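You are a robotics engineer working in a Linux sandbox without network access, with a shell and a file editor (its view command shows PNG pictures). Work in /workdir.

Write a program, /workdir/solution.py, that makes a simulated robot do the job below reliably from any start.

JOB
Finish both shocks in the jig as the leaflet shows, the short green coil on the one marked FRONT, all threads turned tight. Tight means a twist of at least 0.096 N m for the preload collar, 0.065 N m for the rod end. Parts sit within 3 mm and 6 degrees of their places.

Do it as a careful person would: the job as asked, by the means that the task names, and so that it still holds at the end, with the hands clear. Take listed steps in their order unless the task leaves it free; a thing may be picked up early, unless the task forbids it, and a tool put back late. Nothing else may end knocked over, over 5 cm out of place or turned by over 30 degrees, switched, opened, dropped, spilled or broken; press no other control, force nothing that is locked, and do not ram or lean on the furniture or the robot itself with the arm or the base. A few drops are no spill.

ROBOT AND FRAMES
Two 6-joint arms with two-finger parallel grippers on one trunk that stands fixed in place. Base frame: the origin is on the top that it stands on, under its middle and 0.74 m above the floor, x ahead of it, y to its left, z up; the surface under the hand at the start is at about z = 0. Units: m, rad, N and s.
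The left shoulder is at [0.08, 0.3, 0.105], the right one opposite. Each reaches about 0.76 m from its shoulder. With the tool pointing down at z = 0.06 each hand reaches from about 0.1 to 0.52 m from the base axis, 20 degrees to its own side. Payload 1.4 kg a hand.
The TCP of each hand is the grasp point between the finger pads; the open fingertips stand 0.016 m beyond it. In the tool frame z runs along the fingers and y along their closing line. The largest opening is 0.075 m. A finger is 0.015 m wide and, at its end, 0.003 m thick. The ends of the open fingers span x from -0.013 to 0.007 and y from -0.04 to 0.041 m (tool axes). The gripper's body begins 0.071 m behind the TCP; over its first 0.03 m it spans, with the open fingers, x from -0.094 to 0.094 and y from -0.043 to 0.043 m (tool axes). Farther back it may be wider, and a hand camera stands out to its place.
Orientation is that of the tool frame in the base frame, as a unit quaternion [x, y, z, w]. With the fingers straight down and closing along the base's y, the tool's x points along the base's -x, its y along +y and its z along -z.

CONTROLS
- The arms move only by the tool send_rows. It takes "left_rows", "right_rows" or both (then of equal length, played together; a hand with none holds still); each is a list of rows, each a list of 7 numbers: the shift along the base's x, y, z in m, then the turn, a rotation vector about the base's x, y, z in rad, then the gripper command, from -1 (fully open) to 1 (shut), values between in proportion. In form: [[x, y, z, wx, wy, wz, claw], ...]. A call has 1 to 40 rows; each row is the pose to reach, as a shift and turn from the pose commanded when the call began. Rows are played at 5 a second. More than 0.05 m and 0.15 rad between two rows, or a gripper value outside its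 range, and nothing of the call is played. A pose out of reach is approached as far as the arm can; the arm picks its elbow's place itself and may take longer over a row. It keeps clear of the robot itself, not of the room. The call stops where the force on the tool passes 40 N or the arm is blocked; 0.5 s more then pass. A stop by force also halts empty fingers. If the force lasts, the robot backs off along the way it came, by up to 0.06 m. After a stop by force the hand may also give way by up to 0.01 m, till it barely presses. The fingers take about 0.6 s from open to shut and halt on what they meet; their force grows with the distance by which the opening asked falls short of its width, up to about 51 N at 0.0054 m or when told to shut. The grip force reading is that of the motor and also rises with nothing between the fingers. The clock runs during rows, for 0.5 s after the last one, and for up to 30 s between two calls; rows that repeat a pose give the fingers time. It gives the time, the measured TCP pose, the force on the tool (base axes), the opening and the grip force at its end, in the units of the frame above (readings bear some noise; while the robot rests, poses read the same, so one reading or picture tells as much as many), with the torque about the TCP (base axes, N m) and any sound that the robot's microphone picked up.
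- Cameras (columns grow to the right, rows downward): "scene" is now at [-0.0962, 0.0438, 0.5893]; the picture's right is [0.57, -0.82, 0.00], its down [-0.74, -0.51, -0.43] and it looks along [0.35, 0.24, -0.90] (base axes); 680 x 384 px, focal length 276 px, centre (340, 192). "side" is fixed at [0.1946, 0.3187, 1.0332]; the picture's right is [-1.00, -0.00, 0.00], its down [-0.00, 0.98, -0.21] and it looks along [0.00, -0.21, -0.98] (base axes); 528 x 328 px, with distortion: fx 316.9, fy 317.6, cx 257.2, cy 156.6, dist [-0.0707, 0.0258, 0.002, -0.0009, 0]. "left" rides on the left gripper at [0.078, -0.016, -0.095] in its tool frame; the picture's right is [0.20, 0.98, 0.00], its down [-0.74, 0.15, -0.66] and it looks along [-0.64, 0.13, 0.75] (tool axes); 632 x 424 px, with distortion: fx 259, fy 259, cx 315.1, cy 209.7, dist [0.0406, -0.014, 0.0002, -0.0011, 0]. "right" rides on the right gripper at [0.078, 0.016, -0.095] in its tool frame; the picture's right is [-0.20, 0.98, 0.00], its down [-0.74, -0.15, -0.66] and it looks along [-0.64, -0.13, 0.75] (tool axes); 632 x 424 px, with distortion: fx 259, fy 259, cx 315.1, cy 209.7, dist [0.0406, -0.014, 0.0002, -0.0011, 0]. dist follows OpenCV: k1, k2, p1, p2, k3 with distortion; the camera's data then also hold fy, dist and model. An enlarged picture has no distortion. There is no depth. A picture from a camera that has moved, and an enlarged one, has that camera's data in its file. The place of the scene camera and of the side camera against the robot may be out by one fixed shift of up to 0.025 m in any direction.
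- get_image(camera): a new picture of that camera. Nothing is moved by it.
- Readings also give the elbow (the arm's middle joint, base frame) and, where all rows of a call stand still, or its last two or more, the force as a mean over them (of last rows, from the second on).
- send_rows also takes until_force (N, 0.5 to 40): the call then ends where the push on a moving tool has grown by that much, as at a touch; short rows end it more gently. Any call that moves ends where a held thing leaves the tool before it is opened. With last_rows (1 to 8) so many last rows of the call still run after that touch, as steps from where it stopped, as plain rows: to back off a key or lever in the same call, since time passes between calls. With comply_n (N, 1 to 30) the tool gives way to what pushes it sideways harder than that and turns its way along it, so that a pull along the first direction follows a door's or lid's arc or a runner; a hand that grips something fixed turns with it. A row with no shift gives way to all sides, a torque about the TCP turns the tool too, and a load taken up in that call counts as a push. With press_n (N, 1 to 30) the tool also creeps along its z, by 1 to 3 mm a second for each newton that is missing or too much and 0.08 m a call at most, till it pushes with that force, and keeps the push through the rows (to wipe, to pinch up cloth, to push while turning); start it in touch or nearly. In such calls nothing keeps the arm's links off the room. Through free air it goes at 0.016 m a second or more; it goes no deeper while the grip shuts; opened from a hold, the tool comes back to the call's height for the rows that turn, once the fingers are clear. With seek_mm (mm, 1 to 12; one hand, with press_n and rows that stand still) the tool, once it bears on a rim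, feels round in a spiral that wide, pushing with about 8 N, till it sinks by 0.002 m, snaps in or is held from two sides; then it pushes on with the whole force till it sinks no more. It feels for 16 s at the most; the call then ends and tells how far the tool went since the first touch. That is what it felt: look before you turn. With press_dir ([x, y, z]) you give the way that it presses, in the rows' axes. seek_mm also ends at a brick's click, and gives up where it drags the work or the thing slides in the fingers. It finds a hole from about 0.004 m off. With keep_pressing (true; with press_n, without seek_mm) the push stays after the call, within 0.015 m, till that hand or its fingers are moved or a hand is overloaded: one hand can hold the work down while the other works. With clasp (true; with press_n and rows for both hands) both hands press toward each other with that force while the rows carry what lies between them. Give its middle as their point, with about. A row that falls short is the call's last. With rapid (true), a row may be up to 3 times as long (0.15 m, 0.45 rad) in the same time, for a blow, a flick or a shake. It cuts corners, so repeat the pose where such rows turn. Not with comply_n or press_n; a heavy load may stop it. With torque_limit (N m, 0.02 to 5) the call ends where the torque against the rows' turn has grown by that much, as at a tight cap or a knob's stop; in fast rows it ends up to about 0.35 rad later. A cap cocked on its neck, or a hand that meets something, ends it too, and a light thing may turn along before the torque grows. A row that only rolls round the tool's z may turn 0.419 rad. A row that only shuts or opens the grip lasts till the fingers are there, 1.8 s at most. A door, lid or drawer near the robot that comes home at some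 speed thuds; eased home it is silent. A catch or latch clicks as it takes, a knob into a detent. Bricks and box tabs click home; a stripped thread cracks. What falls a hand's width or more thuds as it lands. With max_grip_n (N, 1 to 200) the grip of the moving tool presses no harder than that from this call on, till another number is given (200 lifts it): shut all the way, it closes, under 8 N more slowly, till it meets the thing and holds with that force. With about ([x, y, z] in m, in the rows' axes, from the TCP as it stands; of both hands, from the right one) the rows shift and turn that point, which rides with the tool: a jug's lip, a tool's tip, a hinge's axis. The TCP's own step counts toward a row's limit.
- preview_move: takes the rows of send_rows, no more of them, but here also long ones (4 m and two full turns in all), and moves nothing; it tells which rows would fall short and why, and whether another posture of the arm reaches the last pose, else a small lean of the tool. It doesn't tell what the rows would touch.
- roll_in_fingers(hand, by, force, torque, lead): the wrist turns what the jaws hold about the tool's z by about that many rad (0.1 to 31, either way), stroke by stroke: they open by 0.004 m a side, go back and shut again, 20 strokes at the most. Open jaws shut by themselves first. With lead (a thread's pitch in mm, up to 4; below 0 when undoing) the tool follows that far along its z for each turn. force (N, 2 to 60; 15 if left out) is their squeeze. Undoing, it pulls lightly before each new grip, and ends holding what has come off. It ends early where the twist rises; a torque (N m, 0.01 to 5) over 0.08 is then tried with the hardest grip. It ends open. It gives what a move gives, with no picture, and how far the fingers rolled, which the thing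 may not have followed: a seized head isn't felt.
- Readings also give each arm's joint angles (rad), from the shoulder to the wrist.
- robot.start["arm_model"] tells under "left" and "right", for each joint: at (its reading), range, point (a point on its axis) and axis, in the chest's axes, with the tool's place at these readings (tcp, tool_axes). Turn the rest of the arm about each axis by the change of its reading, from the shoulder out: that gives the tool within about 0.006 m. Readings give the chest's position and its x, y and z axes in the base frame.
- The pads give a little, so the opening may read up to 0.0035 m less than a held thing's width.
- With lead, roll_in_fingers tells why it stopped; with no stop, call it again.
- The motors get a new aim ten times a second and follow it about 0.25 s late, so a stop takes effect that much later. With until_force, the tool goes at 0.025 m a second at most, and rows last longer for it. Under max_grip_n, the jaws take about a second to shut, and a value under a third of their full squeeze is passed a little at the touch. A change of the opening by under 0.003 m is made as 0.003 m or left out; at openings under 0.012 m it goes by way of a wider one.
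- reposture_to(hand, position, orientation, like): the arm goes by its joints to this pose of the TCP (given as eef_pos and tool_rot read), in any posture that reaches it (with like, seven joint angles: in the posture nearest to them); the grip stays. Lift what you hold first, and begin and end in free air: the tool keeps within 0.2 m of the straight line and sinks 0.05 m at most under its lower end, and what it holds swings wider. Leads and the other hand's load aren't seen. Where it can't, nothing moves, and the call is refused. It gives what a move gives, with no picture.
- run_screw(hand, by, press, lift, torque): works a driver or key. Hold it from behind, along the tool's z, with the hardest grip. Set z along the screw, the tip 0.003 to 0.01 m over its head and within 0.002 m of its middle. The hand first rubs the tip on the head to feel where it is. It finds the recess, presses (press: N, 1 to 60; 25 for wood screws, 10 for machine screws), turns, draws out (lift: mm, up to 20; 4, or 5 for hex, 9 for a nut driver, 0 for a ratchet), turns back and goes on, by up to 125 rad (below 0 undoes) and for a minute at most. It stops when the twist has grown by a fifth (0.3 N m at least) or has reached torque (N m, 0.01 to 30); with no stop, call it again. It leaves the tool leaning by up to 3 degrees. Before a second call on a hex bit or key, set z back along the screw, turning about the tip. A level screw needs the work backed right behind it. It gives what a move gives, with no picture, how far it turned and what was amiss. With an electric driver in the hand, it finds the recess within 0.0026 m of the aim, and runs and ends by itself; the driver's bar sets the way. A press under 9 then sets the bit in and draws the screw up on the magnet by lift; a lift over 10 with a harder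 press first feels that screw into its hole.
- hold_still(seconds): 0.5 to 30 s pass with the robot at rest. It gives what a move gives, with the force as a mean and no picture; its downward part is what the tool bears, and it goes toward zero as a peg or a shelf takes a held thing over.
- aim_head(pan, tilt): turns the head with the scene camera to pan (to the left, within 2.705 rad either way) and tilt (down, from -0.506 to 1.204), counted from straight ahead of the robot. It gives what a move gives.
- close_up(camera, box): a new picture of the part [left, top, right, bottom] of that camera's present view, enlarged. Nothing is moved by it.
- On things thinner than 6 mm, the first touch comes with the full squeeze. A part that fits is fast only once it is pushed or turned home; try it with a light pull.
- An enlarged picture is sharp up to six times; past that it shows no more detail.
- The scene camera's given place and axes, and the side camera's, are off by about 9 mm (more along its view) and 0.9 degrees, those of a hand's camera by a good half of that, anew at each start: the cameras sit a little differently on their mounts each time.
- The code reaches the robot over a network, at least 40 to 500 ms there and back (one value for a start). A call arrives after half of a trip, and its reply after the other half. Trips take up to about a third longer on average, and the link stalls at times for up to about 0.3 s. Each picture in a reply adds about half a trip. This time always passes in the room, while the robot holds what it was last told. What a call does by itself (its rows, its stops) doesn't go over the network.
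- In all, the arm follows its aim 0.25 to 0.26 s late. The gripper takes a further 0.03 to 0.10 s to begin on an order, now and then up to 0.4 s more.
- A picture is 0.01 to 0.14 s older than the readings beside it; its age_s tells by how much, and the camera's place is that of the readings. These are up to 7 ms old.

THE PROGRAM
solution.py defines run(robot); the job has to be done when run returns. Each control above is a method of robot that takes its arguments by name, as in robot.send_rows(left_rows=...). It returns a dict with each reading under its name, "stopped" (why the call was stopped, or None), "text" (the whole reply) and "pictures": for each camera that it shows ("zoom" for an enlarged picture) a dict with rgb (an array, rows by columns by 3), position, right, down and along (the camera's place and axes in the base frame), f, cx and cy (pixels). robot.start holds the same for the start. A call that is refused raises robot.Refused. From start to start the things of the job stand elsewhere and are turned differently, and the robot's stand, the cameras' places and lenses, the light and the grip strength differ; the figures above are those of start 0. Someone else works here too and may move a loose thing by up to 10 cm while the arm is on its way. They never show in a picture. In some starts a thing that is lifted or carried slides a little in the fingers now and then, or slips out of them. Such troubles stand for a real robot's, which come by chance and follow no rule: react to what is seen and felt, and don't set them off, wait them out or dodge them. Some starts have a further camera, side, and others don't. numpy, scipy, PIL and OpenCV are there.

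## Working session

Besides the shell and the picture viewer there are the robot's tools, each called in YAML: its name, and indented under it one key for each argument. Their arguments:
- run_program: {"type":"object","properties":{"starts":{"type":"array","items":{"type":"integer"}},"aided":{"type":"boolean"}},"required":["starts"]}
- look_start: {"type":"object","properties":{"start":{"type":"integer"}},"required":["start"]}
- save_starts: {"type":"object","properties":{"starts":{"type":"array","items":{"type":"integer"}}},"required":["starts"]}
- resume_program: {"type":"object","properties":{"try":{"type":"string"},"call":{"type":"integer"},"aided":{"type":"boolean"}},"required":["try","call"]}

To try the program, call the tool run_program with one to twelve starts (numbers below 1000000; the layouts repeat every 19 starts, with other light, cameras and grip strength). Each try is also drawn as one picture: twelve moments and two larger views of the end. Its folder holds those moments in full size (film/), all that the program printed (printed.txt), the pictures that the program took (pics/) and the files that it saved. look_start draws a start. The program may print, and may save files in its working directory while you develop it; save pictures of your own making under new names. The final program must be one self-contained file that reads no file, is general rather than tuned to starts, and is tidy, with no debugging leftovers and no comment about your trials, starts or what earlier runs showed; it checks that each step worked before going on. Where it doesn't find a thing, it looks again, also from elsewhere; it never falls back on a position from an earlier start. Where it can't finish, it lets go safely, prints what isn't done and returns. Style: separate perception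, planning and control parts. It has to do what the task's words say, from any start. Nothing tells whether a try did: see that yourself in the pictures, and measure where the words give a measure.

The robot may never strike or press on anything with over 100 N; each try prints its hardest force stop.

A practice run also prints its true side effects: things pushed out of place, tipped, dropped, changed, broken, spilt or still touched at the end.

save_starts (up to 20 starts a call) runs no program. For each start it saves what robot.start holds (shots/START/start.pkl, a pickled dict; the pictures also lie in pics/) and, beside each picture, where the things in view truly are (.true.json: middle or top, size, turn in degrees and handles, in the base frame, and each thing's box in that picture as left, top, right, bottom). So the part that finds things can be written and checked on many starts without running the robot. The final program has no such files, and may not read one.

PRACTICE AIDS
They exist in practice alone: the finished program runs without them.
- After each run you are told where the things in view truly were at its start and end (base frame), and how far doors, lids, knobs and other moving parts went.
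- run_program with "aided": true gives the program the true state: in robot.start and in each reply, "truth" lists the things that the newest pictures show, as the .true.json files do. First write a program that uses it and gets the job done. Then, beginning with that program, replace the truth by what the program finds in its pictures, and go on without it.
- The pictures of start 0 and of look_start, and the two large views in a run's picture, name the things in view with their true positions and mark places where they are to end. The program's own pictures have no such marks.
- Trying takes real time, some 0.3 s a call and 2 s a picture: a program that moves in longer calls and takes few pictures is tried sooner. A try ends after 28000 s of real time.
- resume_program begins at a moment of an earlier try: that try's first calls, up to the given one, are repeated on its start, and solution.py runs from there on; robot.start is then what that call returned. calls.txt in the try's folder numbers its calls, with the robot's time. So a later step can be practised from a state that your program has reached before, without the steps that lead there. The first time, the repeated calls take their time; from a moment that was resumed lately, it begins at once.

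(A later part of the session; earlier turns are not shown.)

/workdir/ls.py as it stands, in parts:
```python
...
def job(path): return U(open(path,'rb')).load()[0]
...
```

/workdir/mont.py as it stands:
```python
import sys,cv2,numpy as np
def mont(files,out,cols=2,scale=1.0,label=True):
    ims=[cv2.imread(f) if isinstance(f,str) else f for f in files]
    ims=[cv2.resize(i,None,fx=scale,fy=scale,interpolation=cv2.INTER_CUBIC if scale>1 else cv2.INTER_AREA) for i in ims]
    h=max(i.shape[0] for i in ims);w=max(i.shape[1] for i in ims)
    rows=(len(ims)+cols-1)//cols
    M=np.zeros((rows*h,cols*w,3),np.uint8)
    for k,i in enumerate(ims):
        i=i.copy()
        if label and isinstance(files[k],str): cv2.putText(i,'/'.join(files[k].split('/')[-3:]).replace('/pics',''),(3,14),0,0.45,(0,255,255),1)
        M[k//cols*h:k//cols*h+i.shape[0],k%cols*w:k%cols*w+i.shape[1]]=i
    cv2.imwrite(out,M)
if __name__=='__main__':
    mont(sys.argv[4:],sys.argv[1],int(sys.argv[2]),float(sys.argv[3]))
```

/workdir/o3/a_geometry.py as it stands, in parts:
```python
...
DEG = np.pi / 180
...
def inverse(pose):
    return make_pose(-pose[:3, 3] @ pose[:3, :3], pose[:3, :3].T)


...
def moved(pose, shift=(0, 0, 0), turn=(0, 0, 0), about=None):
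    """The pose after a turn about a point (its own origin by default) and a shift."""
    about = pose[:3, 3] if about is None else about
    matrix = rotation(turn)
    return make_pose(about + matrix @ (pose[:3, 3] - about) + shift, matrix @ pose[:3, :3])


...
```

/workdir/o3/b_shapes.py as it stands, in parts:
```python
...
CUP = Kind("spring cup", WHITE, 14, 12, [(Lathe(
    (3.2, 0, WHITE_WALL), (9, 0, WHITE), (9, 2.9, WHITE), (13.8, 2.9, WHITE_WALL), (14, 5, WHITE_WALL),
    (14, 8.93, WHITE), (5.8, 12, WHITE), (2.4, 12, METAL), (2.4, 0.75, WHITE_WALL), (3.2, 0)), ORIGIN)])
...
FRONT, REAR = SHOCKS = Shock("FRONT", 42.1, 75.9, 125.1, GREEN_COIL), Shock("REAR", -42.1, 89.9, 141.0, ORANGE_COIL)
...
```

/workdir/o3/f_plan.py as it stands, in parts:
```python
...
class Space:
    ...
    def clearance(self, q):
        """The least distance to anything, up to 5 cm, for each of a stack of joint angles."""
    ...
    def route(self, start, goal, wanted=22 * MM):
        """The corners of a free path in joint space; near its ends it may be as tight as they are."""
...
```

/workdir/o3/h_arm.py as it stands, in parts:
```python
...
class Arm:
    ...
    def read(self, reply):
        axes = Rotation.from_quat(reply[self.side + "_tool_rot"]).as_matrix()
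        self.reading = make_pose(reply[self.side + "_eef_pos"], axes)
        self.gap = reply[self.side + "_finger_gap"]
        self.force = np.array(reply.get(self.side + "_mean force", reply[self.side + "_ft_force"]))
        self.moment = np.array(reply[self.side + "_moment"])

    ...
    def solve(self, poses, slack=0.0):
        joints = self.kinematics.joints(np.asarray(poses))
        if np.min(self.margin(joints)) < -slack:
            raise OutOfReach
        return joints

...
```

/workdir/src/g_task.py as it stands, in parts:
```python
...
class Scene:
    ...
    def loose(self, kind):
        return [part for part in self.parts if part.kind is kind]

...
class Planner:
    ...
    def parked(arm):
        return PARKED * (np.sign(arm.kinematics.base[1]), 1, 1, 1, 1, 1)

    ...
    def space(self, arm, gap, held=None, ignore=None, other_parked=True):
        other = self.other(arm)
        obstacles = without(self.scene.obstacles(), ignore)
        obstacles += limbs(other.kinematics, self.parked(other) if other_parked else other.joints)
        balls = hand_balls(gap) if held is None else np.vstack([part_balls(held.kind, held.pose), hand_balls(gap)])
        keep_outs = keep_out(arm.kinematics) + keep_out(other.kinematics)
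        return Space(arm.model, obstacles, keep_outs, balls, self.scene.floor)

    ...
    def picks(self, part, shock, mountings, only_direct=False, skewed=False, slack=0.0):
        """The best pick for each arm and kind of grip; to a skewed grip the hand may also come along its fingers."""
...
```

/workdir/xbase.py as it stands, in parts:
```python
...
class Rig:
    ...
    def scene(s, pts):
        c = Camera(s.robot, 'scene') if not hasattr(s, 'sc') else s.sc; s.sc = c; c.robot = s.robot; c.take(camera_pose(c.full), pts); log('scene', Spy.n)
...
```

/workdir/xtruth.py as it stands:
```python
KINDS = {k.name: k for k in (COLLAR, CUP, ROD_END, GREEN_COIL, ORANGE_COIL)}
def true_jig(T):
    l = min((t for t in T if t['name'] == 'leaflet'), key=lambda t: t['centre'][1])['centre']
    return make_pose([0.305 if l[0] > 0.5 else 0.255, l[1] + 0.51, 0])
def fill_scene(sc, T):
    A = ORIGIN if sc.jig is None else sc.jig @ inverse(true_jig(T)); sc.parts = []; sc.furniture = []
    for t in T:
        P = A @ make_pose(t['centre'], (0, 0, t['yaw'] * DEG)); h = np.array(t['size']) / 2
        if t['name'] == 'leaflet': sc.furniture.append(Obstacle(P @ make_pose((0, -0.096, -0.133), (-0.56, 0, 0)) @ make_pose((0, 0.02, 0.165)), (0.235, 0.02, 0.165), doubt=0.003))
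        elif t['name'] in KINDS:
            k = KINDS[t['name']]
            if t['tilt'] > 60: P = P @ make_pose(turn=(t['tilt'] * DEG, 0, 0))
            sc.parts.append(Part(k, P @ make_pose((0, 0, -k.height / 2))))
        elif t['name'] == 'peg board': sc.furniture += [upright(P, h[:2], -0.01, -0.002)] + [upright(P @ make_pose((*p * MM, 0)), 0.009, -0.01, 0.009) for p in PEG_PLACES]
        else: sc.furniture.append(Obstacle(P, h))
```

```bash
cd /workdir && sed -n 300,580p src/i_job.py
```

```text
    def __init__(self, place, kind, shock, plan):
        self.place, self.kind, self.shock, self.plan, self.arm = place, kind, shock, plan, plan.arm
        self.opening = 2 * kind.radius + 10 * MM
        self.force, self.least_gap, self.turns = (45, 24 * MM, 4) if kind is COLLAR else (35, 5 * MM, 6)

    def poses(self, headings):
        return self.place.planner.turning_poses(self.shock, self.plan.height, self.plan.pitch, headings)

    def way_in(self):
        return self.place.planner.way_in(self.shock, self.plan.height, self.plan.pitch, [self.plan.entry])[0]

    @property
    def heading(self):
        middle = self.plan.headings.mean()
        return middle + difference(self.arm.pose, self.poses([middle])[0])[5]

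    def turn(self, heading, step=0.135, **options):
        self.arm.follow(self.poses(np.linspace(self.heading, heading, 2 + int(abs(heading - self.heading) / step))[1:]),
                        **options)

    def bears_twist(self):
        """Turn on slowly by a little, and tell whether the part stands against that."""
        for angle in (5 * DEG, 8 * DEG):
            with contextlib.suppress(Setback):
                self.turn(self.heading - angle, 1.5 * DEG)
            if not self.TIGHT / 2 < self.arm.moment[2] <= self.TIGHT:
                break
        return self.arm.moment[2] > self.TIGHT and self.arm.gap > self.least_gap

    def stroke(self):
        """Grip the part and turn it by one stroke; tells whether it came tight."""
        arm = self.arm
        arm.grip(0, self.force)
        if arm.gap < self.least_gap:
            raise Setback(f"the {self.kind.name} is not on its thread")
        with contextlib.suppress(Setback):
            self.turn(self.plan.headings[-1], torque_limit=0.25)
            if arm.moment[2] < self.TIGHT:
                return False
        return self.bears_twist()

    def run(self):
        arm, plan = self.arm, self.plan
        arm.opening = self.opening
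        self.place.go(arm, self.way_in()[0])
        self.place.take_bearing(arm)
        arm.settle(self.way_in()[0], 2 * MM, 2)
        arm.line(*self.way_in()[1:])
        try:
            for stroke in range(int(2 * np.pi * (self.turns + 2) / plan.sweep) + 1):
                self.turn(plan.headings[0])
                if stroke % 5 == 0:
                    self.place.take_bearing(arm)
                    arm.settle(self.poses(plan.headings[:1])[0], 1.2 * MM, 2)
                if self.stroke() and (self.kind is ROD_END or plan.headings[0] - self.heading < 40 * DEG):
                    return
                arm.grip(self.opening)
            raise Setback(f"the {self.kind.name} does not come tight")
        finally:
            arm.grip(self.opening)
            self.turn(plan.entry)
            arm.line(*self.way_in()[::-1])


# =============================================================================
# Control: the steps of the job
# =============================================================================

GRIP_FORCES = {COLLAR: 30, GREEN_COIL: 20, ORANGE_COIL: 20, CUP: 35, ROD_END: 45}
STEPS = [(list(shock.seats)[step], shock) for step in range(4) for shock in SHOCKS]


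class Job(Workplace):
    def __init__(self, robot):
        super().__init__(robot)
        self.done = []
        self.lost_at = None

    def approach(self, pick):
        """Bring the fingers round the part, guided by the camera; gives its pose, or None if it needs a new plan."""
        arm, kind, tool, seen = pick.arm, pick.part.kind, pick.tool, pick.pose
        centre = pick.part.centre
        arm.opening = pick.opening
        self.go(arm, moved(tool, pick.lift * pick.way))
        self.scene.parts.remove(pick.part)
        self.lost_at = centre
        by_the_jig = pick.is_cramped and norm(centre - self.scene.jig[:3, 3]) < 0.11 and self.take_bearing(arm)
        leeway = 1 * MM if by_the_jig and not pick.part.seen_closely else 12 * MM
        for lift in (pick.lift, pick.lift - 8 * MM, 12 * MM):
            arm.settle(moved(tool, lift * pick.way), 2 * MM, 2)
            seen = self.inspect(arm, kind, nearby(seen)[:5 if lift == pick.lift else 1], 5 * MM, on_table=True)
            if seen is None:
                raise Setback(f"the {kind.name} is not where it was")
            shift, turn = Part(kind, seen).centre - centre, swing(pick.pose[:3, 2], seen[:3, 2])
            if norm(shift * (1, 1, 0.5)) > leeway or norm(turn) > 0.2:
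                self.scene.add(kind, seen, seen_closely=True)
                arm.line(moved(tool, pick.lift * pick.way))
                return None
            tool = moved(pick.tool, shift, turn, centre)
        arm.settle(tool)
        if arm.pose[2, 3] > tool[2, 3] + 4.5 * MM:
            raise HeldUp
        return seen

    def take(self, pick):
        """Take a loose part as planned and lift it, unless it turns out to lie otherwise than was thought."""
        arm, kind = pick.arm, pick.part.kind
        try:
            seen = self.approach(pick)
        except OutOfReach:
            self.planner.barred.append(pick.tool)
            raise
        if seen is not None:
            tool = arm.pose
            arm.held, arm.pick, self.lost_at = Part(kind, inverse(tool) @ seen), pick, None
            arm.grip(0, GRIP_FORCES[kind])
            arm.line(moved(tool, HOVER * pick.way), step=7 * MM)
            self.check_hold(arm)

    def set_down(self, arm, shock):
        """Put the held part on a free place of the table, where it can be taken again for the shock."""
        tool, kind = self.planner.relay(arm, shock), arm.held.kind
        self.go(arm, moved(tool, HOVER * Z))
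        self.check_hold(arm)
        tool = moved(tool, -lowest_point(kind, tool @ arm.held.pose) * Z)
        arm.settle(moved(tool, 6 * MM * Z), 2 * MM, 2)
        arm.line(moved(tool, -2 * MM * Z), step=3 * MM)
        part = Part(kind, arm.pose @ arm.held.pose)
        self.scene.add(kind, moved(resting_pose(kind, part.pose, 1), part.centre * (1, 1, 0)))
        arm.release()
        arm.rise(lift_over(part, tool))

    def set_upright(self, arm):
        """Stand the held ring on its rim, and tip it towards its lower face; tells whether there was room."""
        tool = self.planner.righting(arm)
        if tool is None:
            return False
        self.go(arm, moved(tool, HOVER * Z))
        arm.settle(moved(tool, 6 * MM * Z), 2 * MM, 2)
        arm.line(moved(tool, -2 * MM * Z), step=3 * MM)
        axis = (tool @ arm.held.pose)[:3, 2]
        arm.held, arm.opening, self.lost_at = None, arm.gap + 12 * MM, tool[:3, 3]
        arm.line(moved(tool, -25 * MM * (axis[2] < 0.3) * axis * (1, 1, 0)), step=13 * MM)
        arm.rise(HOVER)
        return True

    def fetch(self, kind, shock):
        """Take the part of this kind that suits the shock best, or else a part that is in the way."""
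        def best_pick(slack=0.0):
            picks = [self.planner.pick(part, shock, slack) for part in self.scene.loose(kind)]
            return max(filter(None, picks), key=lambda each: each.score, default=None)

        pick = best_pick() or self.planner.blocker(shock, best_pick) or best_pick(3 * MM) or best_pick(7 * MM)
        if pick is None:
            self.lost_at = self.scene.loose(kind)[0].centre
            self.scene.parts = [part for part in self.scene.parts if part.kind is not kind]
            raise Setback(f"there is no way to take the {kind.name}")
        self.take(pick)

    def tighten(self, kind, shock):
        """Screw the part tight, or take away a loose part that is in the way; tells whether it is tight."""
        def roomy():
            return getattr(self.planner.strokes(kind, shock), "sweep", 0) > 55 * DEG

        pick = None if roomy() else self.planner.blocker(shock, roomy)
        plan = self.planner.strokes(kind, shock)
        if pick:
            self.take(pick)
        elif plan:
            Screwing(self, kind, shock, plan).run()
        else:
            raise Failure(f"there is no room to turn the {kind.name}")
        return pick is None

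    def advance(self, kind, shock):
        """Do whatever comes next for this step; tells whether the part should now be in its place."""
        scene, wanted = self.scene, kind not in self.scene.mounted[shock]
        arm = next((each for each in self.arms if each.held), None)
        if arm:
            usable = wanted and arm.held.kind is kind and arm.pick.direct
            score, heading = self.planner.mounting(arm, kind, arm.held.pose, shock) if usable else (-1, None)
            if score > 0:
                Threading(self, arm, shock, heading).run()
            elif not (arm.pick.part.is_overturned and self.set_upright(arm)):
                self.set_down(arm, shock)
        elif self.lost_at is not None:
            centre, self.lost_at = self.lost_at, None
            self.search(centre, 0.12, 8)
        elif wanted and not scene.loose(kind):
            self.search(scene.jig[:3, 3], 0.4, 30)
            if not scene.loose(kind):
                raise Failure(f"no {kind.name} was found")
        elif wanted:
            self.fetch(kind, shock)
        else:
            return kind not in (COLLAR, ROD_END) or self.tighten(kind, shock)
        return False

    def confirm(self, kind, shock, felt=False):
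        """Tells whether the part is in its place; one that is neither seen nor felt on the shock counts as lost."""
        height = self.measure(kind, shock)
        if height is not None:
            return abs(height) < SEATED[kind]
        if not felt:
            self.scene.mounted[shock].remove(kind)
            self.lost_at = self.scene.on_axis(shock, 0)[:3, 3]
        return felt

    def recover(self):
        """After a setback: note where it came, let go of what is gone or won't come along, and lift the hands."""
        for arm in self.arms:
            self.planner.mishaps.append(arm.pose)
            if arm.held and not arm.is_caught:
                arm.grip(0)
            if arm.held and (arm.is_caught or arm.gap < 5 * MM):
                self.lost_at = (arm.pose @ arm.held.pose)[:3, 3]
                arm.release()
            room = self.planner.space(arm, arm.gap, arm.held).clearance(arm.joints[None])[0]
            if room < 15 * MM or arm.pose[2, 3] < 0.1:
                arm.rise(30 * MM)

    def take_stock(self, kind, shock):
        """After a setback: see whether the part is on the shock, where it may also have slipped from the fingers."""
        mounted, axis = self.scene.mounted[shock], self.scene.on_axis(shock, 0)[:3, 3]
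        if kind not in mounted and self.lost_at is not None and norm((self.lost_at - axis)[:2]) < 25 * MM:
            mounted.append(kind)
        if kind in mounted:
            self.confirm(kind, shock)

    def complete(self, kind, shock):
        troubled, setbacks = False, []
        for _ in range(40):
            try:
                if troubled:
                    self.recover()
                    self.take_stock(kind, shock)
                    troubled = False
                if self.advance(kind, shock) and self.confirm(kind, shock, felt=kind is ROD_END):
                    return
            except Setback as setback:
                setbacks.append(str(setback))
                if setbacks.count(str(setback)) > 7:
                    raise
                print(f"{shock.name} {kind.name}: {setback}; trying again")
                troubled = True
        raise Failure(f"the {kind.name} could not be fitted")

    def assemble(self):
        self.survey()
        for step in STEPS:
            self.complete(*step)
            self.done.append(step)

    def withdraw(self):
        """Set down whatever is still held, and take the hands clear."""
        for arm in sorted(self.arms, key=lambda each: each.held is None) * 2:
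            try:
                if arm.held:
                    self.set_down(arm, FRONT)
                self.park(arm)
            except Setback:
                with contextlib.suppress(Setback):
                    self.recover()


def run(robot):
    job = Job(robot)
    try:
        job.assemble()
    except Exception as trouble:  # whatever ends the job, the hands still have to let go
        print(f"Stopped: {trouble}.")
    job.withdraw()
    left = [f"{shock.name} {kind.name}" for kind, shock in STEPS if (kind, shock) not in job.done]
    print(f"Not done: {', '.join(left)}." if left else "Both shocks are finished.")
```

```bash
cd /workdir && cat lg.sh ls.py && ls runs/042_start81 && grep -n -A14 "take Pick(right cup" runs/042_start81/log.txt | cut -c1-600 | head -60; tail -12 runs/042_start81/calls.txt | cut -c1-400
```

```text
#!/bin/bash
# lg.sh run_start [from to]
f=/workdir/runs/$1/log.txt
if [ -z "$2" ]; then grep -E ' > (take|set_down|recover|search)|SETBACK|!!|measure|END|Error' $f | grep -v 'torque grew' | sed 's/preload //g; s/short //g; s/long //g; s/spring //g; s/  */ /g; s/; the commanded pose.*//' | cut -c1-130
else awk -v a=$2 -v b=$3 '{n=($1=="!!")?$2:$1} n>=a&&n<=b' $f | sed 's/preload //g; s/short //g; s/long //g; s/spring //g; s/  */ /g' | cut -c1-${W:-170}; fi
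exec(open('/workdir/dv.py').read())
import types,os
exec(open('/workdir/xtruth.py').read())
class U(pickle.Unpickler):
    def find_class(s,m,n): return globals()[n] if n in globals() and not m.startswith(('numpy','builtins','scipy')) else super().find_class(m,n)
def job(path): return U(open(path,'rb')).load()[0]
def snaps(r,s):
    out=[]
    for side,m,n,pose,robot in s.snapshots:
        v=loadview(r,n);v.moved(pose@inverse(v.pose));v.robot=robot;out.append(v)
    return out
def short(k): return k.name.split()[-2 if k in COILS else -1]
def plan_map(s,T=None):
    sc=s.scene;im=np.full((*MAP_SIZE,3),255,np.uint8)
    for c in sc.clutter: im[c.aside==0]=cv2.applyColorMap(np.uint8([[c.half[2]/0.14*255+30]]),cv2.COLORMAP_JET)[0,0]
    t=Scene(sc.calibration)
    if T: fill_scene(t,T)
    for O,col in ((t.bodies(),(0,0,0)),(sc.bodies(),(0,160,0))):
      for o in O: cv2.polylines(im,[cv2.convexHull(np.int32((o.points()-MAP_CORNER)[:,1::-1]*1000))],True,col,2)
    return im[::-1,::-1]
Planner.barred=[]
calls.txt
done0.pkl
done1.pkl
done2.pkl
done3.pkl
done4.pkl
film
film.png
log.txt
pics
printed.txt
solution.py
survey.pkl
views
403 734.2 s send_rows
404 737.2 s send_rows
405 738.4 s send_rows
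406 739.5 s send_rows
407 742.4 s send_rows
408 742.5 s close_up
409 742.9 s close_up
410 746.5 s send_rows
411 749.6 s send_rows
412 751.0 s send_rows
413 754.2 s send_rows
414 776.3 s get_image
```

```bash
cd /workdir && cat devtail.py xjob.py x7.py xtruth.py | head -220
```

```text
# ---- development scaffolding ----
import pickle, time, os, traceback
np.set_printoptions(precision=2, suppress=True, linewidth=170)
SC = np.array([1000] * 3 + [180 / np.pi] * 3)
LOG = open('log.txt', 'w')
def log(*a): print(*a, file=LOG, flush=True)
class Spy:
    n = 0
    last = None
    truth = None
    def __init__(s, rb): _register(); s.rb = rb; s.start = rb.start; s.Refused = rb.Refused
    def __getattr__(s, name):
        if name.startswith('__'): raise AttributeError(name)
        def f(**k):
            r = getattr(s.rb, name)(**k); Spy.n += 1
            if 'time_s' in r: Spy.last = r
            if 'zoom' in r.get('pictures', {}): cv2.imwrite(f'views/{Spy.n:03d}.png', r['pictures']['zoom']['rgb'][..., ::-1], [cv2.IMWRITE_PNG_COMPRESSION, 1])
            if r.get('truth'): Spy.truth = r['truth']
            odd = [l for l in r['text'].split('\n') if not l.startswith(('time_s', 'left_', 'right_', 'chest', 'head', 'taken', 'stops so far')) and 'joints allow' not in l and 'of its own' not in l]
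            if odd or r['stopped']: log('  !!', Spy.n, name, r['stopped'], odd)
            return r
        return f
    def __reduce__(s): return (int, ())
def true_things(name, near):
    T = [t for t in Spy.truth or [] if t['name'] == name]
    if T:
        t = min(T, key=lambda t: norm(np.array(t['centre']) - near)); return t['centre'], t['yaw'], t['tilt'], {k: v for k, v in t.items() if k not in ('name', 'centre', 'yaw', 'tilt', 'box', 'size')}
_look = Arm.look
os.makedirs('views', exist_ok=True)
def look_logged(self, points=None):
    v = _look(self, points); v.n = Spy.n
    pickle.dump(dict(side=self.side, pose=v.pose, tool=self.pose, gap=self.gap, grey=self.camera.grey, f=v.focal, cx=v.centre[0] + .5, cy=v.centre[1] + .5, motors=self.motors), open(f'views/{Spy.n:03d}.pkl', 'wb'))
    return v
Arm.look = look_logged

import sys, types
def _register():
    m = types.ModuleType(__name__); m.__dict__.update(globals()); sys.modules[__name__] = m
Kind.__reduce__ = Shock.__reduce__ = lambda s: [n for n, v in globals().items() if v is s and n.isupper()][0]
def fmt(x):
    if isinstance(x, np.ndarray) and x.shape == (4, 4): return '<%s z%s>' % ((x[:3, 3] * 1000).round(1), x[:3, 2].round(3))
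    if isinstance(x, Fit): return 'Fit(%.2f,%d,%s)' % (x.support, x.count, fmt(x.pose))
    if isinstance(x, Pick): H = inverse(x.tool) @ x.pose; return 'Pick(%s %s %.2f th%d w%d %s)' % (x.arm.side, fmt(x.part), x.score, np.arctan2(-H[0, 2], -H[2, 2]) / DEG, x.opening * 1000, x.direct)
    if isinstance(x, Part): return x.kind.name + fmt(x.pose)
    if isinstance(x, Strokes): return 'Strokes(%s p%d %s)' % (x.arm.side, x.pitch / DEG, x.headings[[0, -1]] / DEG)
    if isinstance(x, float): return '%.4f' % x
    if isinstance(x, (list, tuple)): return '[' + ', '.join(map(fmt, x[:9])) + ']'
    return getattr(x, 'name', getattr(x, 'side', str(x)[:40]))
DEPTH = [0]
def traced(owner, name, before=False, args=True, after=None):
    f = getattr(owner, name) if owner else globals()[name]
    def g(*a, **k):
        A = ' '.join(map(fmt, a[1:None if args is True else 2])) if args else ''
        if before: log(' ' * DEPTH[0] + '%d > %s %s' % (Spy.n, name, A), 't=%.0f' % (Spy.last or {}).get('time_s', 0))
        DEPTH[0] += 1
        try: r = f(*a, **k)
        except Setback as e: log(' ' * DEPTH[0] + '%d SETBACK in %s: %s' % (Spy.n, name, e)); raise
        finally: DEPTH[0] -= 1
        if not before: log(' ' * DEPTH[0] + '%d %s %s -> %s' % (Spy.n, name, A, after(*a) if after else fmt(r)))
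        return r
    if owner: setattr(owner, name, g)
    else: globals()[name] = g
def armstate(a, *_): return 'lag %s j%s F%s M%s gap %.1f' % ((difference(a.reading, a.command)[:3] * 1000).round(1), ((a.kinematics.joints(a.command) - a.motors) * 1000).round().astype(int), a.force.round(1), a.moment, a.gap * 1000) + (' part ' + fmt(a.pose @ a.held.pose) if a.held else '')
for n in ('take', 'set_down', 'tighten', 'recover', 'complete', 'search'): traced(Job, n, True)
traced(Threading, 'run', True); traced(Screwing, 'run', True); traced(Workplace, 'measure'); traced(Planner, 'strokes'); traced(Screwing, 'stroke'); traced(Screwing, 'bears_twist')
traced(None, 'fit_part', args=1); traced(None, 'fit_fingers', args=False); traced(Workplace, 'visit', args=1); traced(Calibration, 'add_jig', args=False, after=lambda s, h, q, c, f: fmt(f) + str((h.play * 1000).round(1)))
traced(Workplace, 'check_hold', after=lambda s, a: fmt(a.held) + str(true_things(a.held.kind.name, a.pose[:3, 3]) or '')[:40])
traced(Arm, 'follow', args=False, after=armstate); traced(Arm, 'settle', args=False, after=lambda a, g, *_: str((difference(a.pose, g) * SC).round(1)))
def save(job, name):
    job.snapshots = [s if isinstance(s[0], str) else (s[0].side, s[1], s[2].n, s[2].pose, s[3]) for s in job.snapshots]; log('SAVE', name, Spy.n); pickle.dump((job, Spy.n), open(name + '.pkl', 'wb'))
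def restore(robot, path):
    s, Spy.n = pickle.load(open('/workdir/runs/' + path + '.pkl', 'rb')); s.robot = robot
    for a in s.arms: a.robot = a.camera.robot = robot
    return s
def overlay(view, shapes, name):
    img = np.clip(view.rgb[..., ::-1] * 140, 0, 255).astype(np.uint8)
    for k, shape in enumerate(shapes):
        P, N, M = visible_edges(view, shape, [x for o in shapes if o is not shape for x in o] + view.hidden, 3 * norm(shape[0][1][:3, 3] - view.eye) / view.focal)
        for u in view.project(P): cv2.circle(img, (int(round(u[0])), int(round(u[1]))), 1, ((0, 255, 0), (255, 0, 255), (0, 255, 255))[k % 3], -1)
    cv2.imwrite(name, img)

_run, _survey, _complete = run, Job.survey, Job.complete
def survey(s): _survey(s); s.T = s.robot.start.get('truth'); save(s, 'survey'); log('PARTS', fmt(s.scene.parts), fmt(s.scene.missing()))
def complete(s, kind, shock): _complete(s, kind, shock); save(s, 'done%d' % len(s.done))
Job.survey, Job.complete = survey, complete
def run(robot):
    try: _run(Spy(robot))
    except Exception: log(traceback.format_exc()); print('CRASH')
    T = robot.get_image(camera='scene').get('truth') or []
    log('END tilts', [(t['name'].split()[-1], t['tilt']) for t in T if t['name'].split()[-1] in ('cup', 'coil', 'end', 'collar')])
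    log('END cpu', time.process_time())
_as = Job.assemble
def assemble(s):
    try: _as(s)
    except Exception: log(traceback.format_exc()); raise
Job.assemble = assemble
_fp = fit_part
def fit_part(view, kind, *a):
    f = _fp(view, kind, *a); view.fits = getattr(view, 'fits', []) + [(kind.name, f.pose, f.support)]; pickle.dump(view.fits, open(f'views/{view.n:03d}.fit', 'wb')); return f
KINDS = {k.name: k for k in (COLLAR, CUP, ROD_END, GREEN_COIL, ORANGE_COIL)}
def true_jig(T):
    l = min((t for t in T if t['name'] == 'leaflet'), key=lambda t: t['centre'][1])['centre']
    return make_pose([0.305 if l[0] > 0.5 else 0.255, l[1] + 0.51, 0])
def fill_scene(sc, T):
    A = ORIGIN if sc.jig is None else sc.jig @ inverse(true_jig(T)); sc.parts = []; sc.furniture = []
    for t in T:
        P = A @ make_pose(t['centre'], (0, 0, t['yaw'] * DEG)); h = np.array(t['size']) / 2
        if t['name'] == 'leaflet': sc.furniture.append(Obstacle(P @ make_pose((0, -0.096, -0.133), (-0.56, 0, 0)) @ make_pose((0, 0.02, 0.165)), (0.235, 0.02, 0.165), doubt=0.003))
        elif t['name'] in KINDS:
            k = KINDS[t['name']]
            if t['tilt'] > 60: P = P @ make_pose(turn=(t['tilt'] * DEG, 0, 0))
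            sc.parts.append(Part(k, P @ make_pose((0, 0, -k.height / 2))))
        elif t['name'] == 'peg board': sc.furniture += [upright(P, h[:2], -0.01, -0.002)] + [upright(P @ make_pose((*p * MM, 0)), 0.009, -0.01, 0.009) for p in PEG_PLACES]
        else: sc.furniture.append(Obstacle(P, h))
```

```bash
cd /workdir && W=700 ./lg.sh 042_start81 409 413 | head -24; cat runs/042_start81/printed.txt | tail -20; tail -30 runs/042_start81/log.txt | cut -c1-200; cat dv.py | head -40
```

```text
 409 fit_part cup -> Fit(0.96,202,<[296.3 -44.8 107.5] z[ 0.01 -0.01 1. ]>)
 409 measure cup FRONT -> 0.0016
409 > complete cup REAR t=742
 409 > take Pick(right cup<[ 140.6 -252.3 0.5] z[0. 0.01 1. ]> 2.42 th-29 w37 True) t=742
 !! 411 send_rows None ["right hand out of reach, approached as far as the arm can: row 10 (row 10: the arm would meet the robot's body; by 0.005 m and 0.035 rad)"]
 411 SETBACK in take: out of reach
 411 > recover t=750
 412 follow -> lag [-3. 1.5 -1.1] j[-2 -9 -9 -4 2 -2] F[ 0. -0.4 -1.5] M[-0.04 -0.03 0.01] gap 36.1
 412 > take Pick(left cup<[ 140.6 -252.3 0.5] z[0. 0.01 1. ]> 2.16 th50 w37 True) t=751
 413 SETBACK in take: no free path
 413 > recover t=754
 413 > take Pick(left cup<[ 140.6 -252.3 0.5] z[0. 0.01 1. ]> 1.82 th50 w37 True) t=754
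 413 SETBACK in take: no free path
 413 > recover t=754
 413 > take Pick(left cup<[ 140.6 -252.3 0.5] z[0. 0.01 1. ]> 1.58 th50 w37 True) t=754
 413 SETBACK in take: no free path
 413 > recover t=754
 413 > take Pick(left cup<[ 140.6 -252.3 0.5] z[0. 0.01 1. ]> 1.42 th50 w37 True) t=754
 413 SETBACK in take: no free path
 413 > recover t=754
 413 > take Pick(left cup<[ 140.6 -252.3 0.5] z[0. 0.01 1. ]> 1.30 th50 w37 True) t=754
 413 SETBACK in take: no free path
 413 > recover t=754
 413 > take Pick(left cup<[ 140.6 -252.3 0.5] z[0. 0.01 1. ]> 1.22 th50 w37 True) t=754
FRONT preload collar: the preload collar is not where it was; trying again
REAR spring cup: out of reach; trying again
REAR spring cup: no free path; trying again
REAR spring cup: no free path; trying again
REAR spring cup: no free path; trying again
REAR spring cup: no free path; trying again
REAR spring cup: no free path; trying again
REAR spring cup: no free path; trying again
REAR spring cup: no free path; trying again
Stopped: no free path.
Not done: REAR spring cup, FRONT rod end, REAR rod end.
             ~^^^^^^^^^
  File "solution.py", line 2317, in complete
    if self.advance(kind, shock) and self.confirm(kind, shock, felt=kind is ROD_END):
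       ~~~~~~~~~~~~^^^^^^^^^^^^^
  File "solution.py", line 2273, in advance
    self.fetch(kind, shock)
    ~~~~~~~~~~^^^^^^^^^^^^^
  File "solution.py", line 2237, in fetch
    self.take(pick)
    ~~~~~~~~~^^^^^^
  File "solution.py", line 2425, in g
    try: r = f(*a, **k)
             ~^^^^^^^^^
  File "solution.py", line 2188, in take
    seen = self.approach(pick)
  File "solution.py", line 2163, in approach
    self.go(arm, moved(tool, pick.lift * pick.way))
    ~~~~~~~^^^^^^^^^^^^^^^^^^^^^^^^^^^^^^^^^^^^^^^^
  File "solution.py", line 1817, in go
    self.drive(arm, joints)
    ~~~~~~~~~~^^^^^^^^^^^^^
  File "solution.py", line 1808, in drive
    arm.travel(space.route(arm.joints, joints))
               ~~~~~~~~~~~^^^^^^^^^^^^^^^^^^^^
  File "solution.py", line 1164, in route
    raise Setback("no free path")
<run_path>.Setback: no free path

END tilts []
END cpu 58.561669141
import pickle,glob,sys,time
for f in sorted(glob.glob('/workdir/src/*.py')): exec(compile(open(f).read(),f,'exec'))
from mont import mont
np.set_printoptions(precision=2,suppress=True,linewidth=170)
SC=np.array([1000]*3+[180/np.pi]*3)
def campose(p): return make_pose(p['position'],Rotation.from_matrix(np.c_[p['right'],p['down'],p['along']]).as_matrix())
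def draw(view,shape,others=(),k=1,img=None,col=(0,255,0),sp=3):
    if img is None: img=cv2.resize(np.clip(view.rgb[...,::-1]*140,0,255).astype(np.uint8),None,fx=k,fy=k,interpolation=cv2.INTER_CUBIC)
    if not len(shape): return img
    P,N,M=visible_edges(view,shape,[*others,*view.hidden],sp*norm(shape[0][1][:3,3]-view.eye)/view.focal)
    for u in (view.project(P)+0.5)*k-0.5: img[int(round(u[1])),int(round(u[0]))]=col
    return img
from scipy.spatial import cKDTree
def refine_geo(fn,G,free,groups,poses,spread,reach=3,expected=None,others=lambda k:(),damp=1.0):
    "groups: list of lists of views sharing one pose. fn(G,view)->shape"
    n=len(free);H=np.eye(n)*damp;b=np.zeros(n);res=[];back=[]
    for k,(vs,P) in enumerate(zip(groups,poses)):
        A=np.zeros((6+n,6+n));r=np.zeros(6+n)
        for v in vs:
            sp=4*norm(P[:3,3]-v.eye)/v.focal
            pts,nr,mat=visible_edges(v,placed(fn(G,v),P),[*others(k),*v.hidden],sp)
            if len(pts)<5:continue
            u=v.project(pts);off,ql=find_edges(v,u,nr,mat,reach)
            Jg=np.zeros((len(u),n))
            for i,name in enumerate(free):
                G2=dict(G);G2[name]+=0.03;PP=[];TT=[]
                for so,po in placed(fn(G2,v),P):
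                    a,t=so.contours((v.eye-po[:3,3])@po[:3,:3],sp);PP.append(transform(po,a));TT.append(t@po[:3,:3].T)
                PP=np.vstack(PP);d,j=cKDTree(PP).query(pts)
                Jg[:,i]=((v.project(PP[j])-u)*nr).sum(1)/0.03*(d<0.1*MM)
            Jf=np.c_[edge_jacobian(v,pts,nr,P[:3,3]),Jg];w=ql/(1+(off/max(0.8,reach/3))**2)**2
            A+=Jf.T*w@Jf;r+=Jf.T@(w*off);res.append(np.c_[off,ql,mat])
        pr=np.diag(1/np.square(spread));A[:6,:6]+=pr
        if expected is not None:r[:6]+=pr@difference(expected[k],P)
        S=np.linalg.solve(A[:6,:6],np.c_[A[:6,6:],r[:6]]);back.append(S)
        H+=A[6:,6:]-A[6:,:6]@S[:,:-1];b+=r[6:]-A[6:,:6]@S[:,-1]
    d=np.linalg.solve(H,b);G=dict(G)
    for i,name in enumerate(free):G[name]=round(float(G[name]+d[i]),3)
    poses=[moved(P,*(S[:,-1]-S[:,:-1]@d).reshape(2,3)) for P,S in zip(poses,back)]
    res=np.vstack(res)
```

View /workdir/runs/042_start81/film.png

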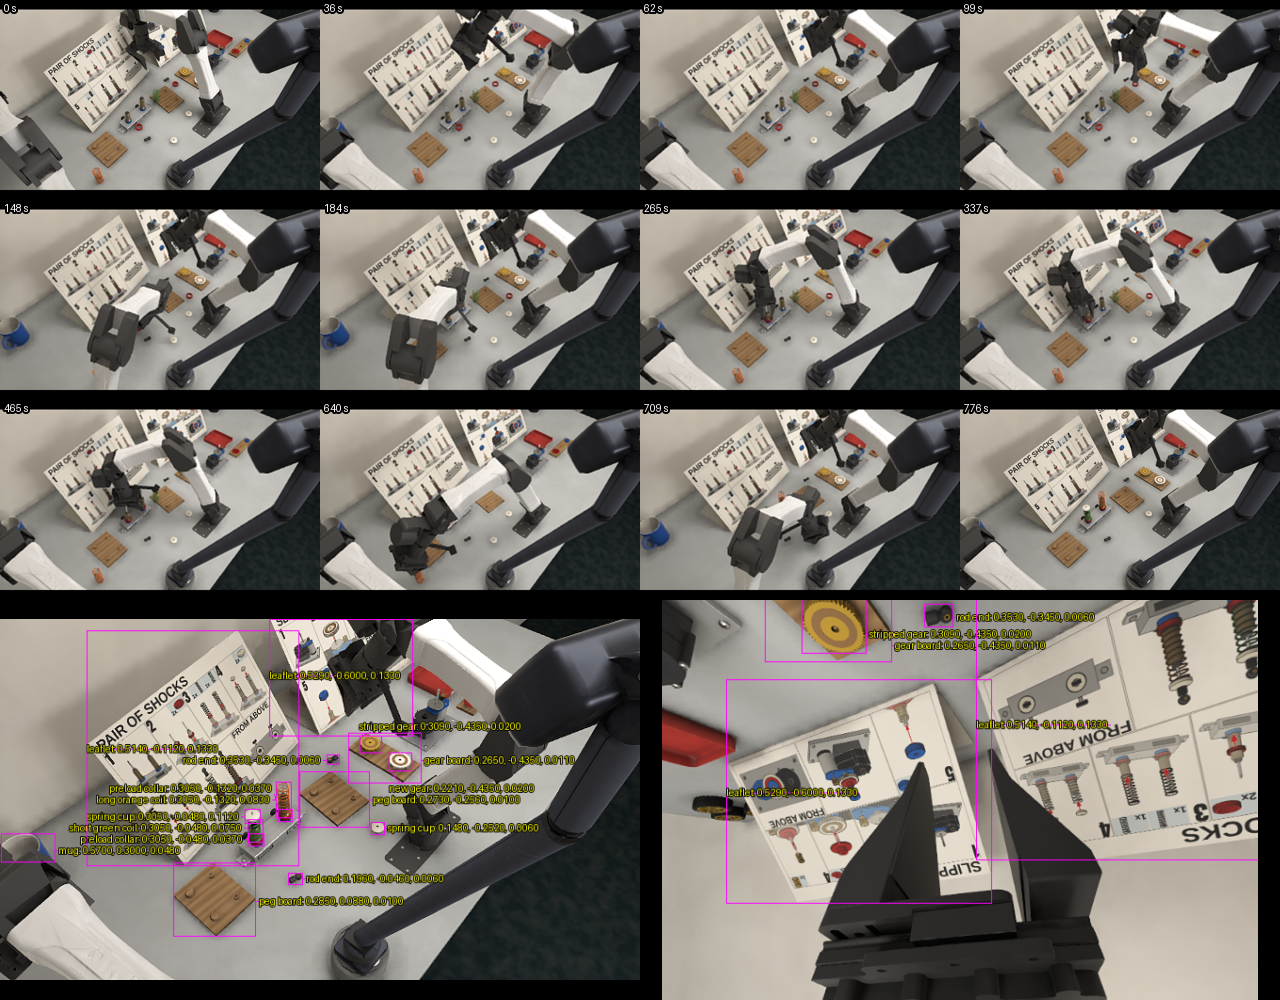

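```bash
cd /workdir && cat > t47.py <<'E'
exec(open('ls.py').read())
s=job('runs/042_start81/done4.pkl')
P=s.planner
part=s.scene.loose(CUP)[0]
print(part.centre, [ (a.side,a.joints) for a in s.arms], s.scene.limits)
for sk in (False,True):
  for p in P.picks(part,REAR,{},skewed=sk):
    H=inverse(p.tool)@p.pose
    a=p.arm
    goal=a.solve(moved(p.tool,p.lift*p.way))
    sp=P.space(a,p.opening)
    t=time.time()
    try: r=len(sp.route(P.parked(a),goal))
    except Setback: r=None
    print(a.side,round(p.score,2),np.arctan2(-H[0,2],-H[2,2])/DEG,p.direct,goal,sp.clearance(goal[None])*1000,r,time.time()-t)
    if r is None:
        path=np.linspace(P.parked(a),goal,25); print((sp.clearance(path)*1000).round())
E
python t47.py
```

```text
[ 0.14 -0.25  0.01] [('left', array([-0.57,  0.24,  1.24,  1.25,  0.48, -1.17])), ('right', array([-0.15, -0.5 ,  1.64,  1.41, -0.01,  0.  ]))] [0.62 0.5  0.5 ]
right 2.42 -29.99999999999998 True [-0.29 -0.15  2.23  1.51 -0.27  0.53] [5.62] 1 0.016516447067260742
left 2.16 50.00000000000001 True [-1.29  0.68  1.14  0.62  0.59  0.59] [3.45] None 1.29170560836792
[ 50.  50.  50.  50.  50.  50.  50.  50.  50.  50.  50.  50.  50.  50.  50.  33.  26.   9.  -4.  -4. -14. -23.   7.   1.   3.]
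left -1.05 -30.308293567335877 False [-1.21  0.89  0.79  1.19  0.49 -1.84] [3.5] 2 0.6607418060302734
left -1.11 -30.308293567335877 False [-1.18  0.86  0.84  1.18  0.49 -1.82] [11.28] None 1.5196852684020996
[ 50.  50.  50.  50.  50.  50.  50.  50.  50.  50.  50.  50.  50.  50.  50.  27.  15.  14.  -1.   4.   3. -10. -18.  -6.  11.]
right 0.73 -30.308293567335877 False [ 1.01  0.02  2.09  1.56  0.14 -0.48] [11.4] 2 0.05360007286071777
right 0.66 -30.308293567335877 False [ 1.02  0.07  2.04  1.57  0.13 -0.47] [15.99] 2 0.18007874488830566
right 0.93 -20.22920372958292 False [ 0.85 -0.12  2.12  1.53  0.05 -0.51] [13.76] 2 0.03433680534362793
right 0.88 -20.22920372958292 False [ 0.85 -0.09  2.09  1.53  0.05 -0.51] [18.73] 2 0.035613059997558594
right 0.05 -10.12208916460774 False [ 0.76 -0.29  2.17  1.5  -0.02 -0.62] [15.06] 2 0.04348349571228027
right -0.01 -10.12208916460774 False [ 0.76 -0.27  2.16  1.49 -0.02 -0.63] [19.49] 1 0.02303028106689453
right -0.54 6.761364023220447e-15 False [ 0.88 -0.57  2.27  1.45  0.01 -0.69] [2.04] 1 0.0260922908782959
right -0.6 6.761364023220447e-15 False [ 0.88 -0.57  2.27  1.45  0.01 -0.69] [2.25] 1 0.025634288787841797
right 0.15 10.122089164607756 False [ 0.51 -0.56  2.25  1.47 -0.23 -0.9 ] [5.31] 1 0.022039175033569336
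right 0.09 10.122089164607756 False [ 0.47 -0.56  2.25  1.48 -0.22 -0.94] [5.25] 1 0.02495098114013672
right 0.3 20.229203729582935 False [ 0.43 -0.52  2.23  1.63 -0.32 -1.72] [4.08] 1 0.03790092468261719
right 0.25 20.229203729582935 False [ 0.38 -0.49  2.22  1.63 -0.31 -1.78] [7.91] 1 0.03468012809753418
right -0.3 30.30829356733589 False [ 0.14 -0.48  2.24  1.68 -0.46 -1.89] [2.98] 1 0.035466670989990234
left -0.19 50.00000000000001 False [-1.29  0.68  1.14  0.62  0.59  0.59] [4.1] None 1.3929846286773682
[ 50.  50.  50.  50.  50.  50.  50.  50.  50.  50.  50.  50.  50.  50.  50.  34.  27.  10.  -6.  -5. -14. -23.   7.   1.   4.]
left -0.25 50.00000000000001 False [-1.25  0.61  1.24  0.61  0.62  0.62] [9.91] 2 0.6715679168701172
```

```bash
cd /workdir && for r in 030 034 036 038 039 042; do for d in runs/${r}_start*; do grep -h "trying again\|Stopped" $d/printed.txt | sed "s/; trying again//; s/preload //g; s/spring //g" | sort | uniq -c | sed "s|^|$(basename $d) |" | cut -c1-150; done; done
```

```text
030_start38       1 FRONT collar: the collar is not where it was
030_start38       1 REAR rod end: the rod end does not go on
030_start40       1 REAR rod end: stopped in row 1 (left hand): the held thing left the tool; the commanded pose is now the measured one
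030_start41       1 REAR collar: there is no way to take the collar
030_start41       1 REAR cup: the cup is not where it was
030_start44       1 REAR long orange coil: the long orange coil is not where it was
030_start44       1 Stopped: no long orange coil was found.
030_start45       1 Stopped: no long orange coil was found.
030_start46       1 FRONT cup: the cup is not where it was
030_start51       1 Stopped: no collar was found.
030_start53       1 REAR cup: out of reach
030_start53       1 Stopped: no rod end was found.
030_start56       1 FRONT collar: the collar is not where it was
030_start56       1 REAR rod end: stopped in row 1 (right hand): the held thing left the tool; the commanded pose is now the measured one
030_start56       1 REAR rod end: stopped in row 2 (right hand): the held thing left the tool; the commanded pose is now the measured one
034_start44       1 FRONT collar: the collar can't be made out in the fingers
034_start44       1 REAR rod end: the rod end is not where it was
034_start49       1 REAR collar: the collar is not where it was
034_start50       7 REAR rod end: out of reach
034_start50       1 Stopped: out of reach.
034_start51       1 REAR rod end: the rod end is not on its thread
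034_start52       1 Stopped: there is no room to turn the collar.
034_start53       1 FRONT collar: the collar is not where it was
034_start53       1 REAR rod end: the rod end is not where it was
034_start54       1 FRONT rod end: out of reach
034_start54       1 FRONT rod end: the rod end can't be made out in the fingers
034_start54       2 FRONT rod end: the rod end is not where it was
034_start54       1 Stopped: no rod end was found.
036_start50       7 REAR rod end: out of reach
036_start50       1 Stopped: out of reach.
036_start58       1 REAR collar: the collar is not where it was
036_start59       1 REAR rod end: the rod end can't be made out in the fingers
036_start62       1 FRONT collar: the collar does not come tight
036_start62       1 FRONT cup: the cup is not where it was
036_start62       1 REAR rod end: the hand is held up
036_start66       1 REAR long orange coil: the long orange coil is not where it was
038_start57       1 FRONT rod end: the rod end is not on its thread
038_start57       1 REAR collar: the collar is not where it was
038_start57       1 Stopped: no rod end was found.
038_start63       1 REAR rod end: stopped in row 4 (left hand): the force on the tool passed its limit at 42 N (the readings are from after the stop);
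038_start63       1 REAR rod end: stopped in row 4 (left hand): the force on the tool passed its limit at 44 N (the readings are from after the stop);
038_start63       2 REAR rod end: stopped in row 4 (left hand): the force on the tool passed its limit at 45 N (the readings are from after the stop);
038_start63       2 REAR rod end: stopped in row 5 (left hand): the force on the tool passed its limit at 40 N (the readings are from after the stop);
038_start63       1 REAR rod end: stopped in row 5 (left hand): the force on the tool passed its limit at 44 N (the readings are from after the stop);
038_start63       1 REAR rod end: stopped in row 5 (left hand): the force on the tool passed its limit at 46 N (the readings are from after the stop);
038_start63       1 REAR rod end: stopped in row 5 (left hand): the held thing left the tool; the commanded pose is now the measured one
038_start63       1 REAR rod end: stopped in row 7 (left hand): the force on the tool passed its limit at 49 N (the readings are from after the stop);
038_start65       1 REAR collar: the collar is not where it was
038_start70       1 FRONT collar: the collar is not where it was
038_start70       1 FRONT rod end: the hand is held up
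038_start70       1 REAR long orange coil: the long orange coil is not where it was
038_start75       1 FRONT cup: the cup is not where it was
039_start120       1 FRONT collar: the collar is not where it was
039_start120       2 REAR collar: the collar is not where it was
039_start120       1 REAR rod end: stopped in row 14 (left hand): the held thing left the tool; the commanded pose is now the measured one
039_start120       3 REAR rod end: the rod end is not where it was
039_start120       1 Stopped: no rod end was found.
039_start63       4 REAR rod end: the rod end is not where it was
039_start71       1 FRONT cup: the cup is not where it was
039_start71       1 FRONT rod end: the rod end does not go on
039_start82       1 FRONT collar: the collar is not where it was
039_start82       2 REAR rod end: the rod end is not where it was
039_start89       1 FRONT cup: the cup is not where it was
042_start139       1 REAR rod end: the rod end is not where it was
042_start158       1 FRONT collar: the collar is not where it was
042_start76       1 FRONT cup: the cup is not where it was
042_start76       1 FRONT rod end: the rod end is not on its thread
042_start76       1 REAR cup: there is no way to take the cup
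042_start78       1 REAR rod end: the rod end can't be made out in the fingers
042_start81       1 FRONT collar: the collar is not where it was
042_start81       7 REAR cup: no free path
042_start81       1 REAR cup: out of reach
042_start81       1 Stopped: no free path.
042_start84       1 FRONT collar: the hand is held up
042_start84       1 FRONT rod end: the rod end is not where it was
```

```bash
cd /workdir && ./lg.sh 042_start76; ./lg.sh 042_start78 | tail -14; ./lg.sh 042_start84 | head -14
```

```text
71 > search [0.31 0.12 0. ] 0.3000 22 t=69
 104 > take Pick(left collar<[172.6 -54.3 1.7] z[0. 0.01 1. ]> 4.30 th20 w39 True) t=106
 192 measure collar FRONT -> 0.0001
 192 > take Pick(left collar<[373.7 392. 5.2] z[-0.06 0.34 0.94]> 4.11 th50 w39 True) t=300
 315 measure collar REAR -> 0.0009
 315 > take Pick(left green coil<[374. -34.3 4.7] z[ 0.01 -0.01 1. ]> 4.27 th29 w35 True) t=538
 349 measure green coil FRONT -> -0.0014
 349 > take Pick(left orange coil<[314.3 459.5 0.3] z[0.02 0.01 1. ]> 4.17 th40 w35 True) t=597
 377 measure orange coil REAR -> -0.0032
 377 > take Pick(left cup<[197.9 28.8 0.1] z[ 0. -0. 1.]> 4.20 th20 w37 True) t=647
 381 SETBACK in take: the cup is not where it was
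 381 > recover t=660
 382 > search [0.2 0.03 0.01] 0.1200 8 t=661
 385 > take Pick(right cup<[172.3 74.9 1. ] z[-0. 0. 1.]> 4.16 th40 w37 True) t=664
 462 measure cup FRONT -> 0.0002
 462 > recover t=826
 462 > search [ 0.49 -0.01 0.01] 0.1200 8 t=826
 493 > take Pick(right cup<[223.5 82. 0. ] z[-0. -0. 1.]> 4.14 th29 w37 True) t=864
 525 measure cup REAR -> -0.0002
 525 > take Pick(right rod end<[ 81.4 -132.1 8.7] z[-0.74 0.65 -0.17]> 2.19 th124 w23 False) t=916
 538 > set_down right FRONT t=942
 544 > take Pick(right rod end<[ 205.5 -113.8 7.6] z[-0.76 0.64 -0.14]> 3.96 th92 w23 True) t=955
 !! 592 send_rows None ['heard: thud']
 601 SETBACK in stroke: the rod end is not on its thread
 604 SETBACK in run: the rod end is not on its thread
 604 SETBACK in tighten: the rod end is not on its thread
 604 > recover t=1073
 622 measure rod end FRONT -> None
 622 > search [0.31 0.16 0. ] 0.1200 8 t=1101
 625 > take Pick(right rod end<[467.7 126.3 7.6] z[-0.73 -0.67 -0.14]> 3.39 th-67 w23 True) t=1103
 744 measure rod end FRONT -> 0.0023
 767 measure rod end FRONT -> 0.0009
 767 > take Pick(left rod end<[416.6 72.2 8.1] z[-0.95 0.29 -0.14]> 1.55 th-99 w31 False) t=1431
 783 > set_down left REAR t=1458
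 790 > take Pick(right rod end<[206.2 -4.4 7.6] z[-0.92 0.37 -0.14]> 3.84 th92 w23 True) t=1476
 901 measure rod end REAR -> 0.0013
END tilts []
END cpu 85.871284911
 360 > take Pick(left cup<[263.1 152.9 3.6] z[0.01 0.4 0.92]> 2.87 th9 w37 True) t=685
 387 measure cup FRONT -> 0.0016
 387 > take Pick(left cup<[58.7 69.5 1.9] z[0.01 0. 1. ]> 2.64 th50 w37 True) t=728
 418 measure cup REAR -> 0.0017
 418 > take Pick(right rod end<[ 354.7 -159.5 8.3] z[ 0.01 -0.99 -0.12]> 4.00 th-59 w23 True) t=790
 525 measure rod end FRONT -> 0.0013
 525 > take Pick(right rod end<[326.5 -86.2 8.5] z[ 0.87 -0.48 -0.12]> 2.92 th92 w23 True) t=1071
 562 SETBACK in run: the rod end can't be made out in the fingers
 562 > recover t=1139
 564 > set_down right REAR t=1142
 570 > take Pick(right rod end<[ 371.2 -160.4 7.6] z[-0.65 0.75 -0.14]> 3.88 th-67 w23 True) t=1154
 690 measure rod end REAR -> 0.0006
END tilts []
END cpu 57.14914268
75 > search [0.31 0.1 0. ] 0.3000 22 t=94
 96 > take Pick(right collar<[182.8 216.4 2.1] z[-0. -0.01 1. ]> 4.19 th40 w39 True) t=124
 117 SETBACK in settle: the hand is held up
 118 SETBACK in run: the hand is held up
 118 > recover t=168
 205 measure collar FRONT -> -0.0005
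 205 > take Pick(right collar<[215.6 137.9 -0.1] z[-0.01 0.02 1. ]> 4.16 th29 w39 True) t=361
 292 measure collar REAR -> 0.0009
 292 > take Pick(left green coil<[410.9 50.2 0.3] z[0.02 0.01 1. ]> 4.28 th29 w35 True) t=574
 324 measure green coil FRONT -> -0.0012
 324 > take Pick(left orange coil<[385.7 425.2 0.3] z[0.02 0.02 1. ]> 4.23 th29 w35 True) t=632
 350 measure orange coil REAR -> -0.0022
 350 > take Pick(left cup<[ 88. -155.3 0.1] z[0.01 0. 1. ]> 4.09 th40 w37 True) t=676
 380 measure cup FRONT -> 0.0006
```

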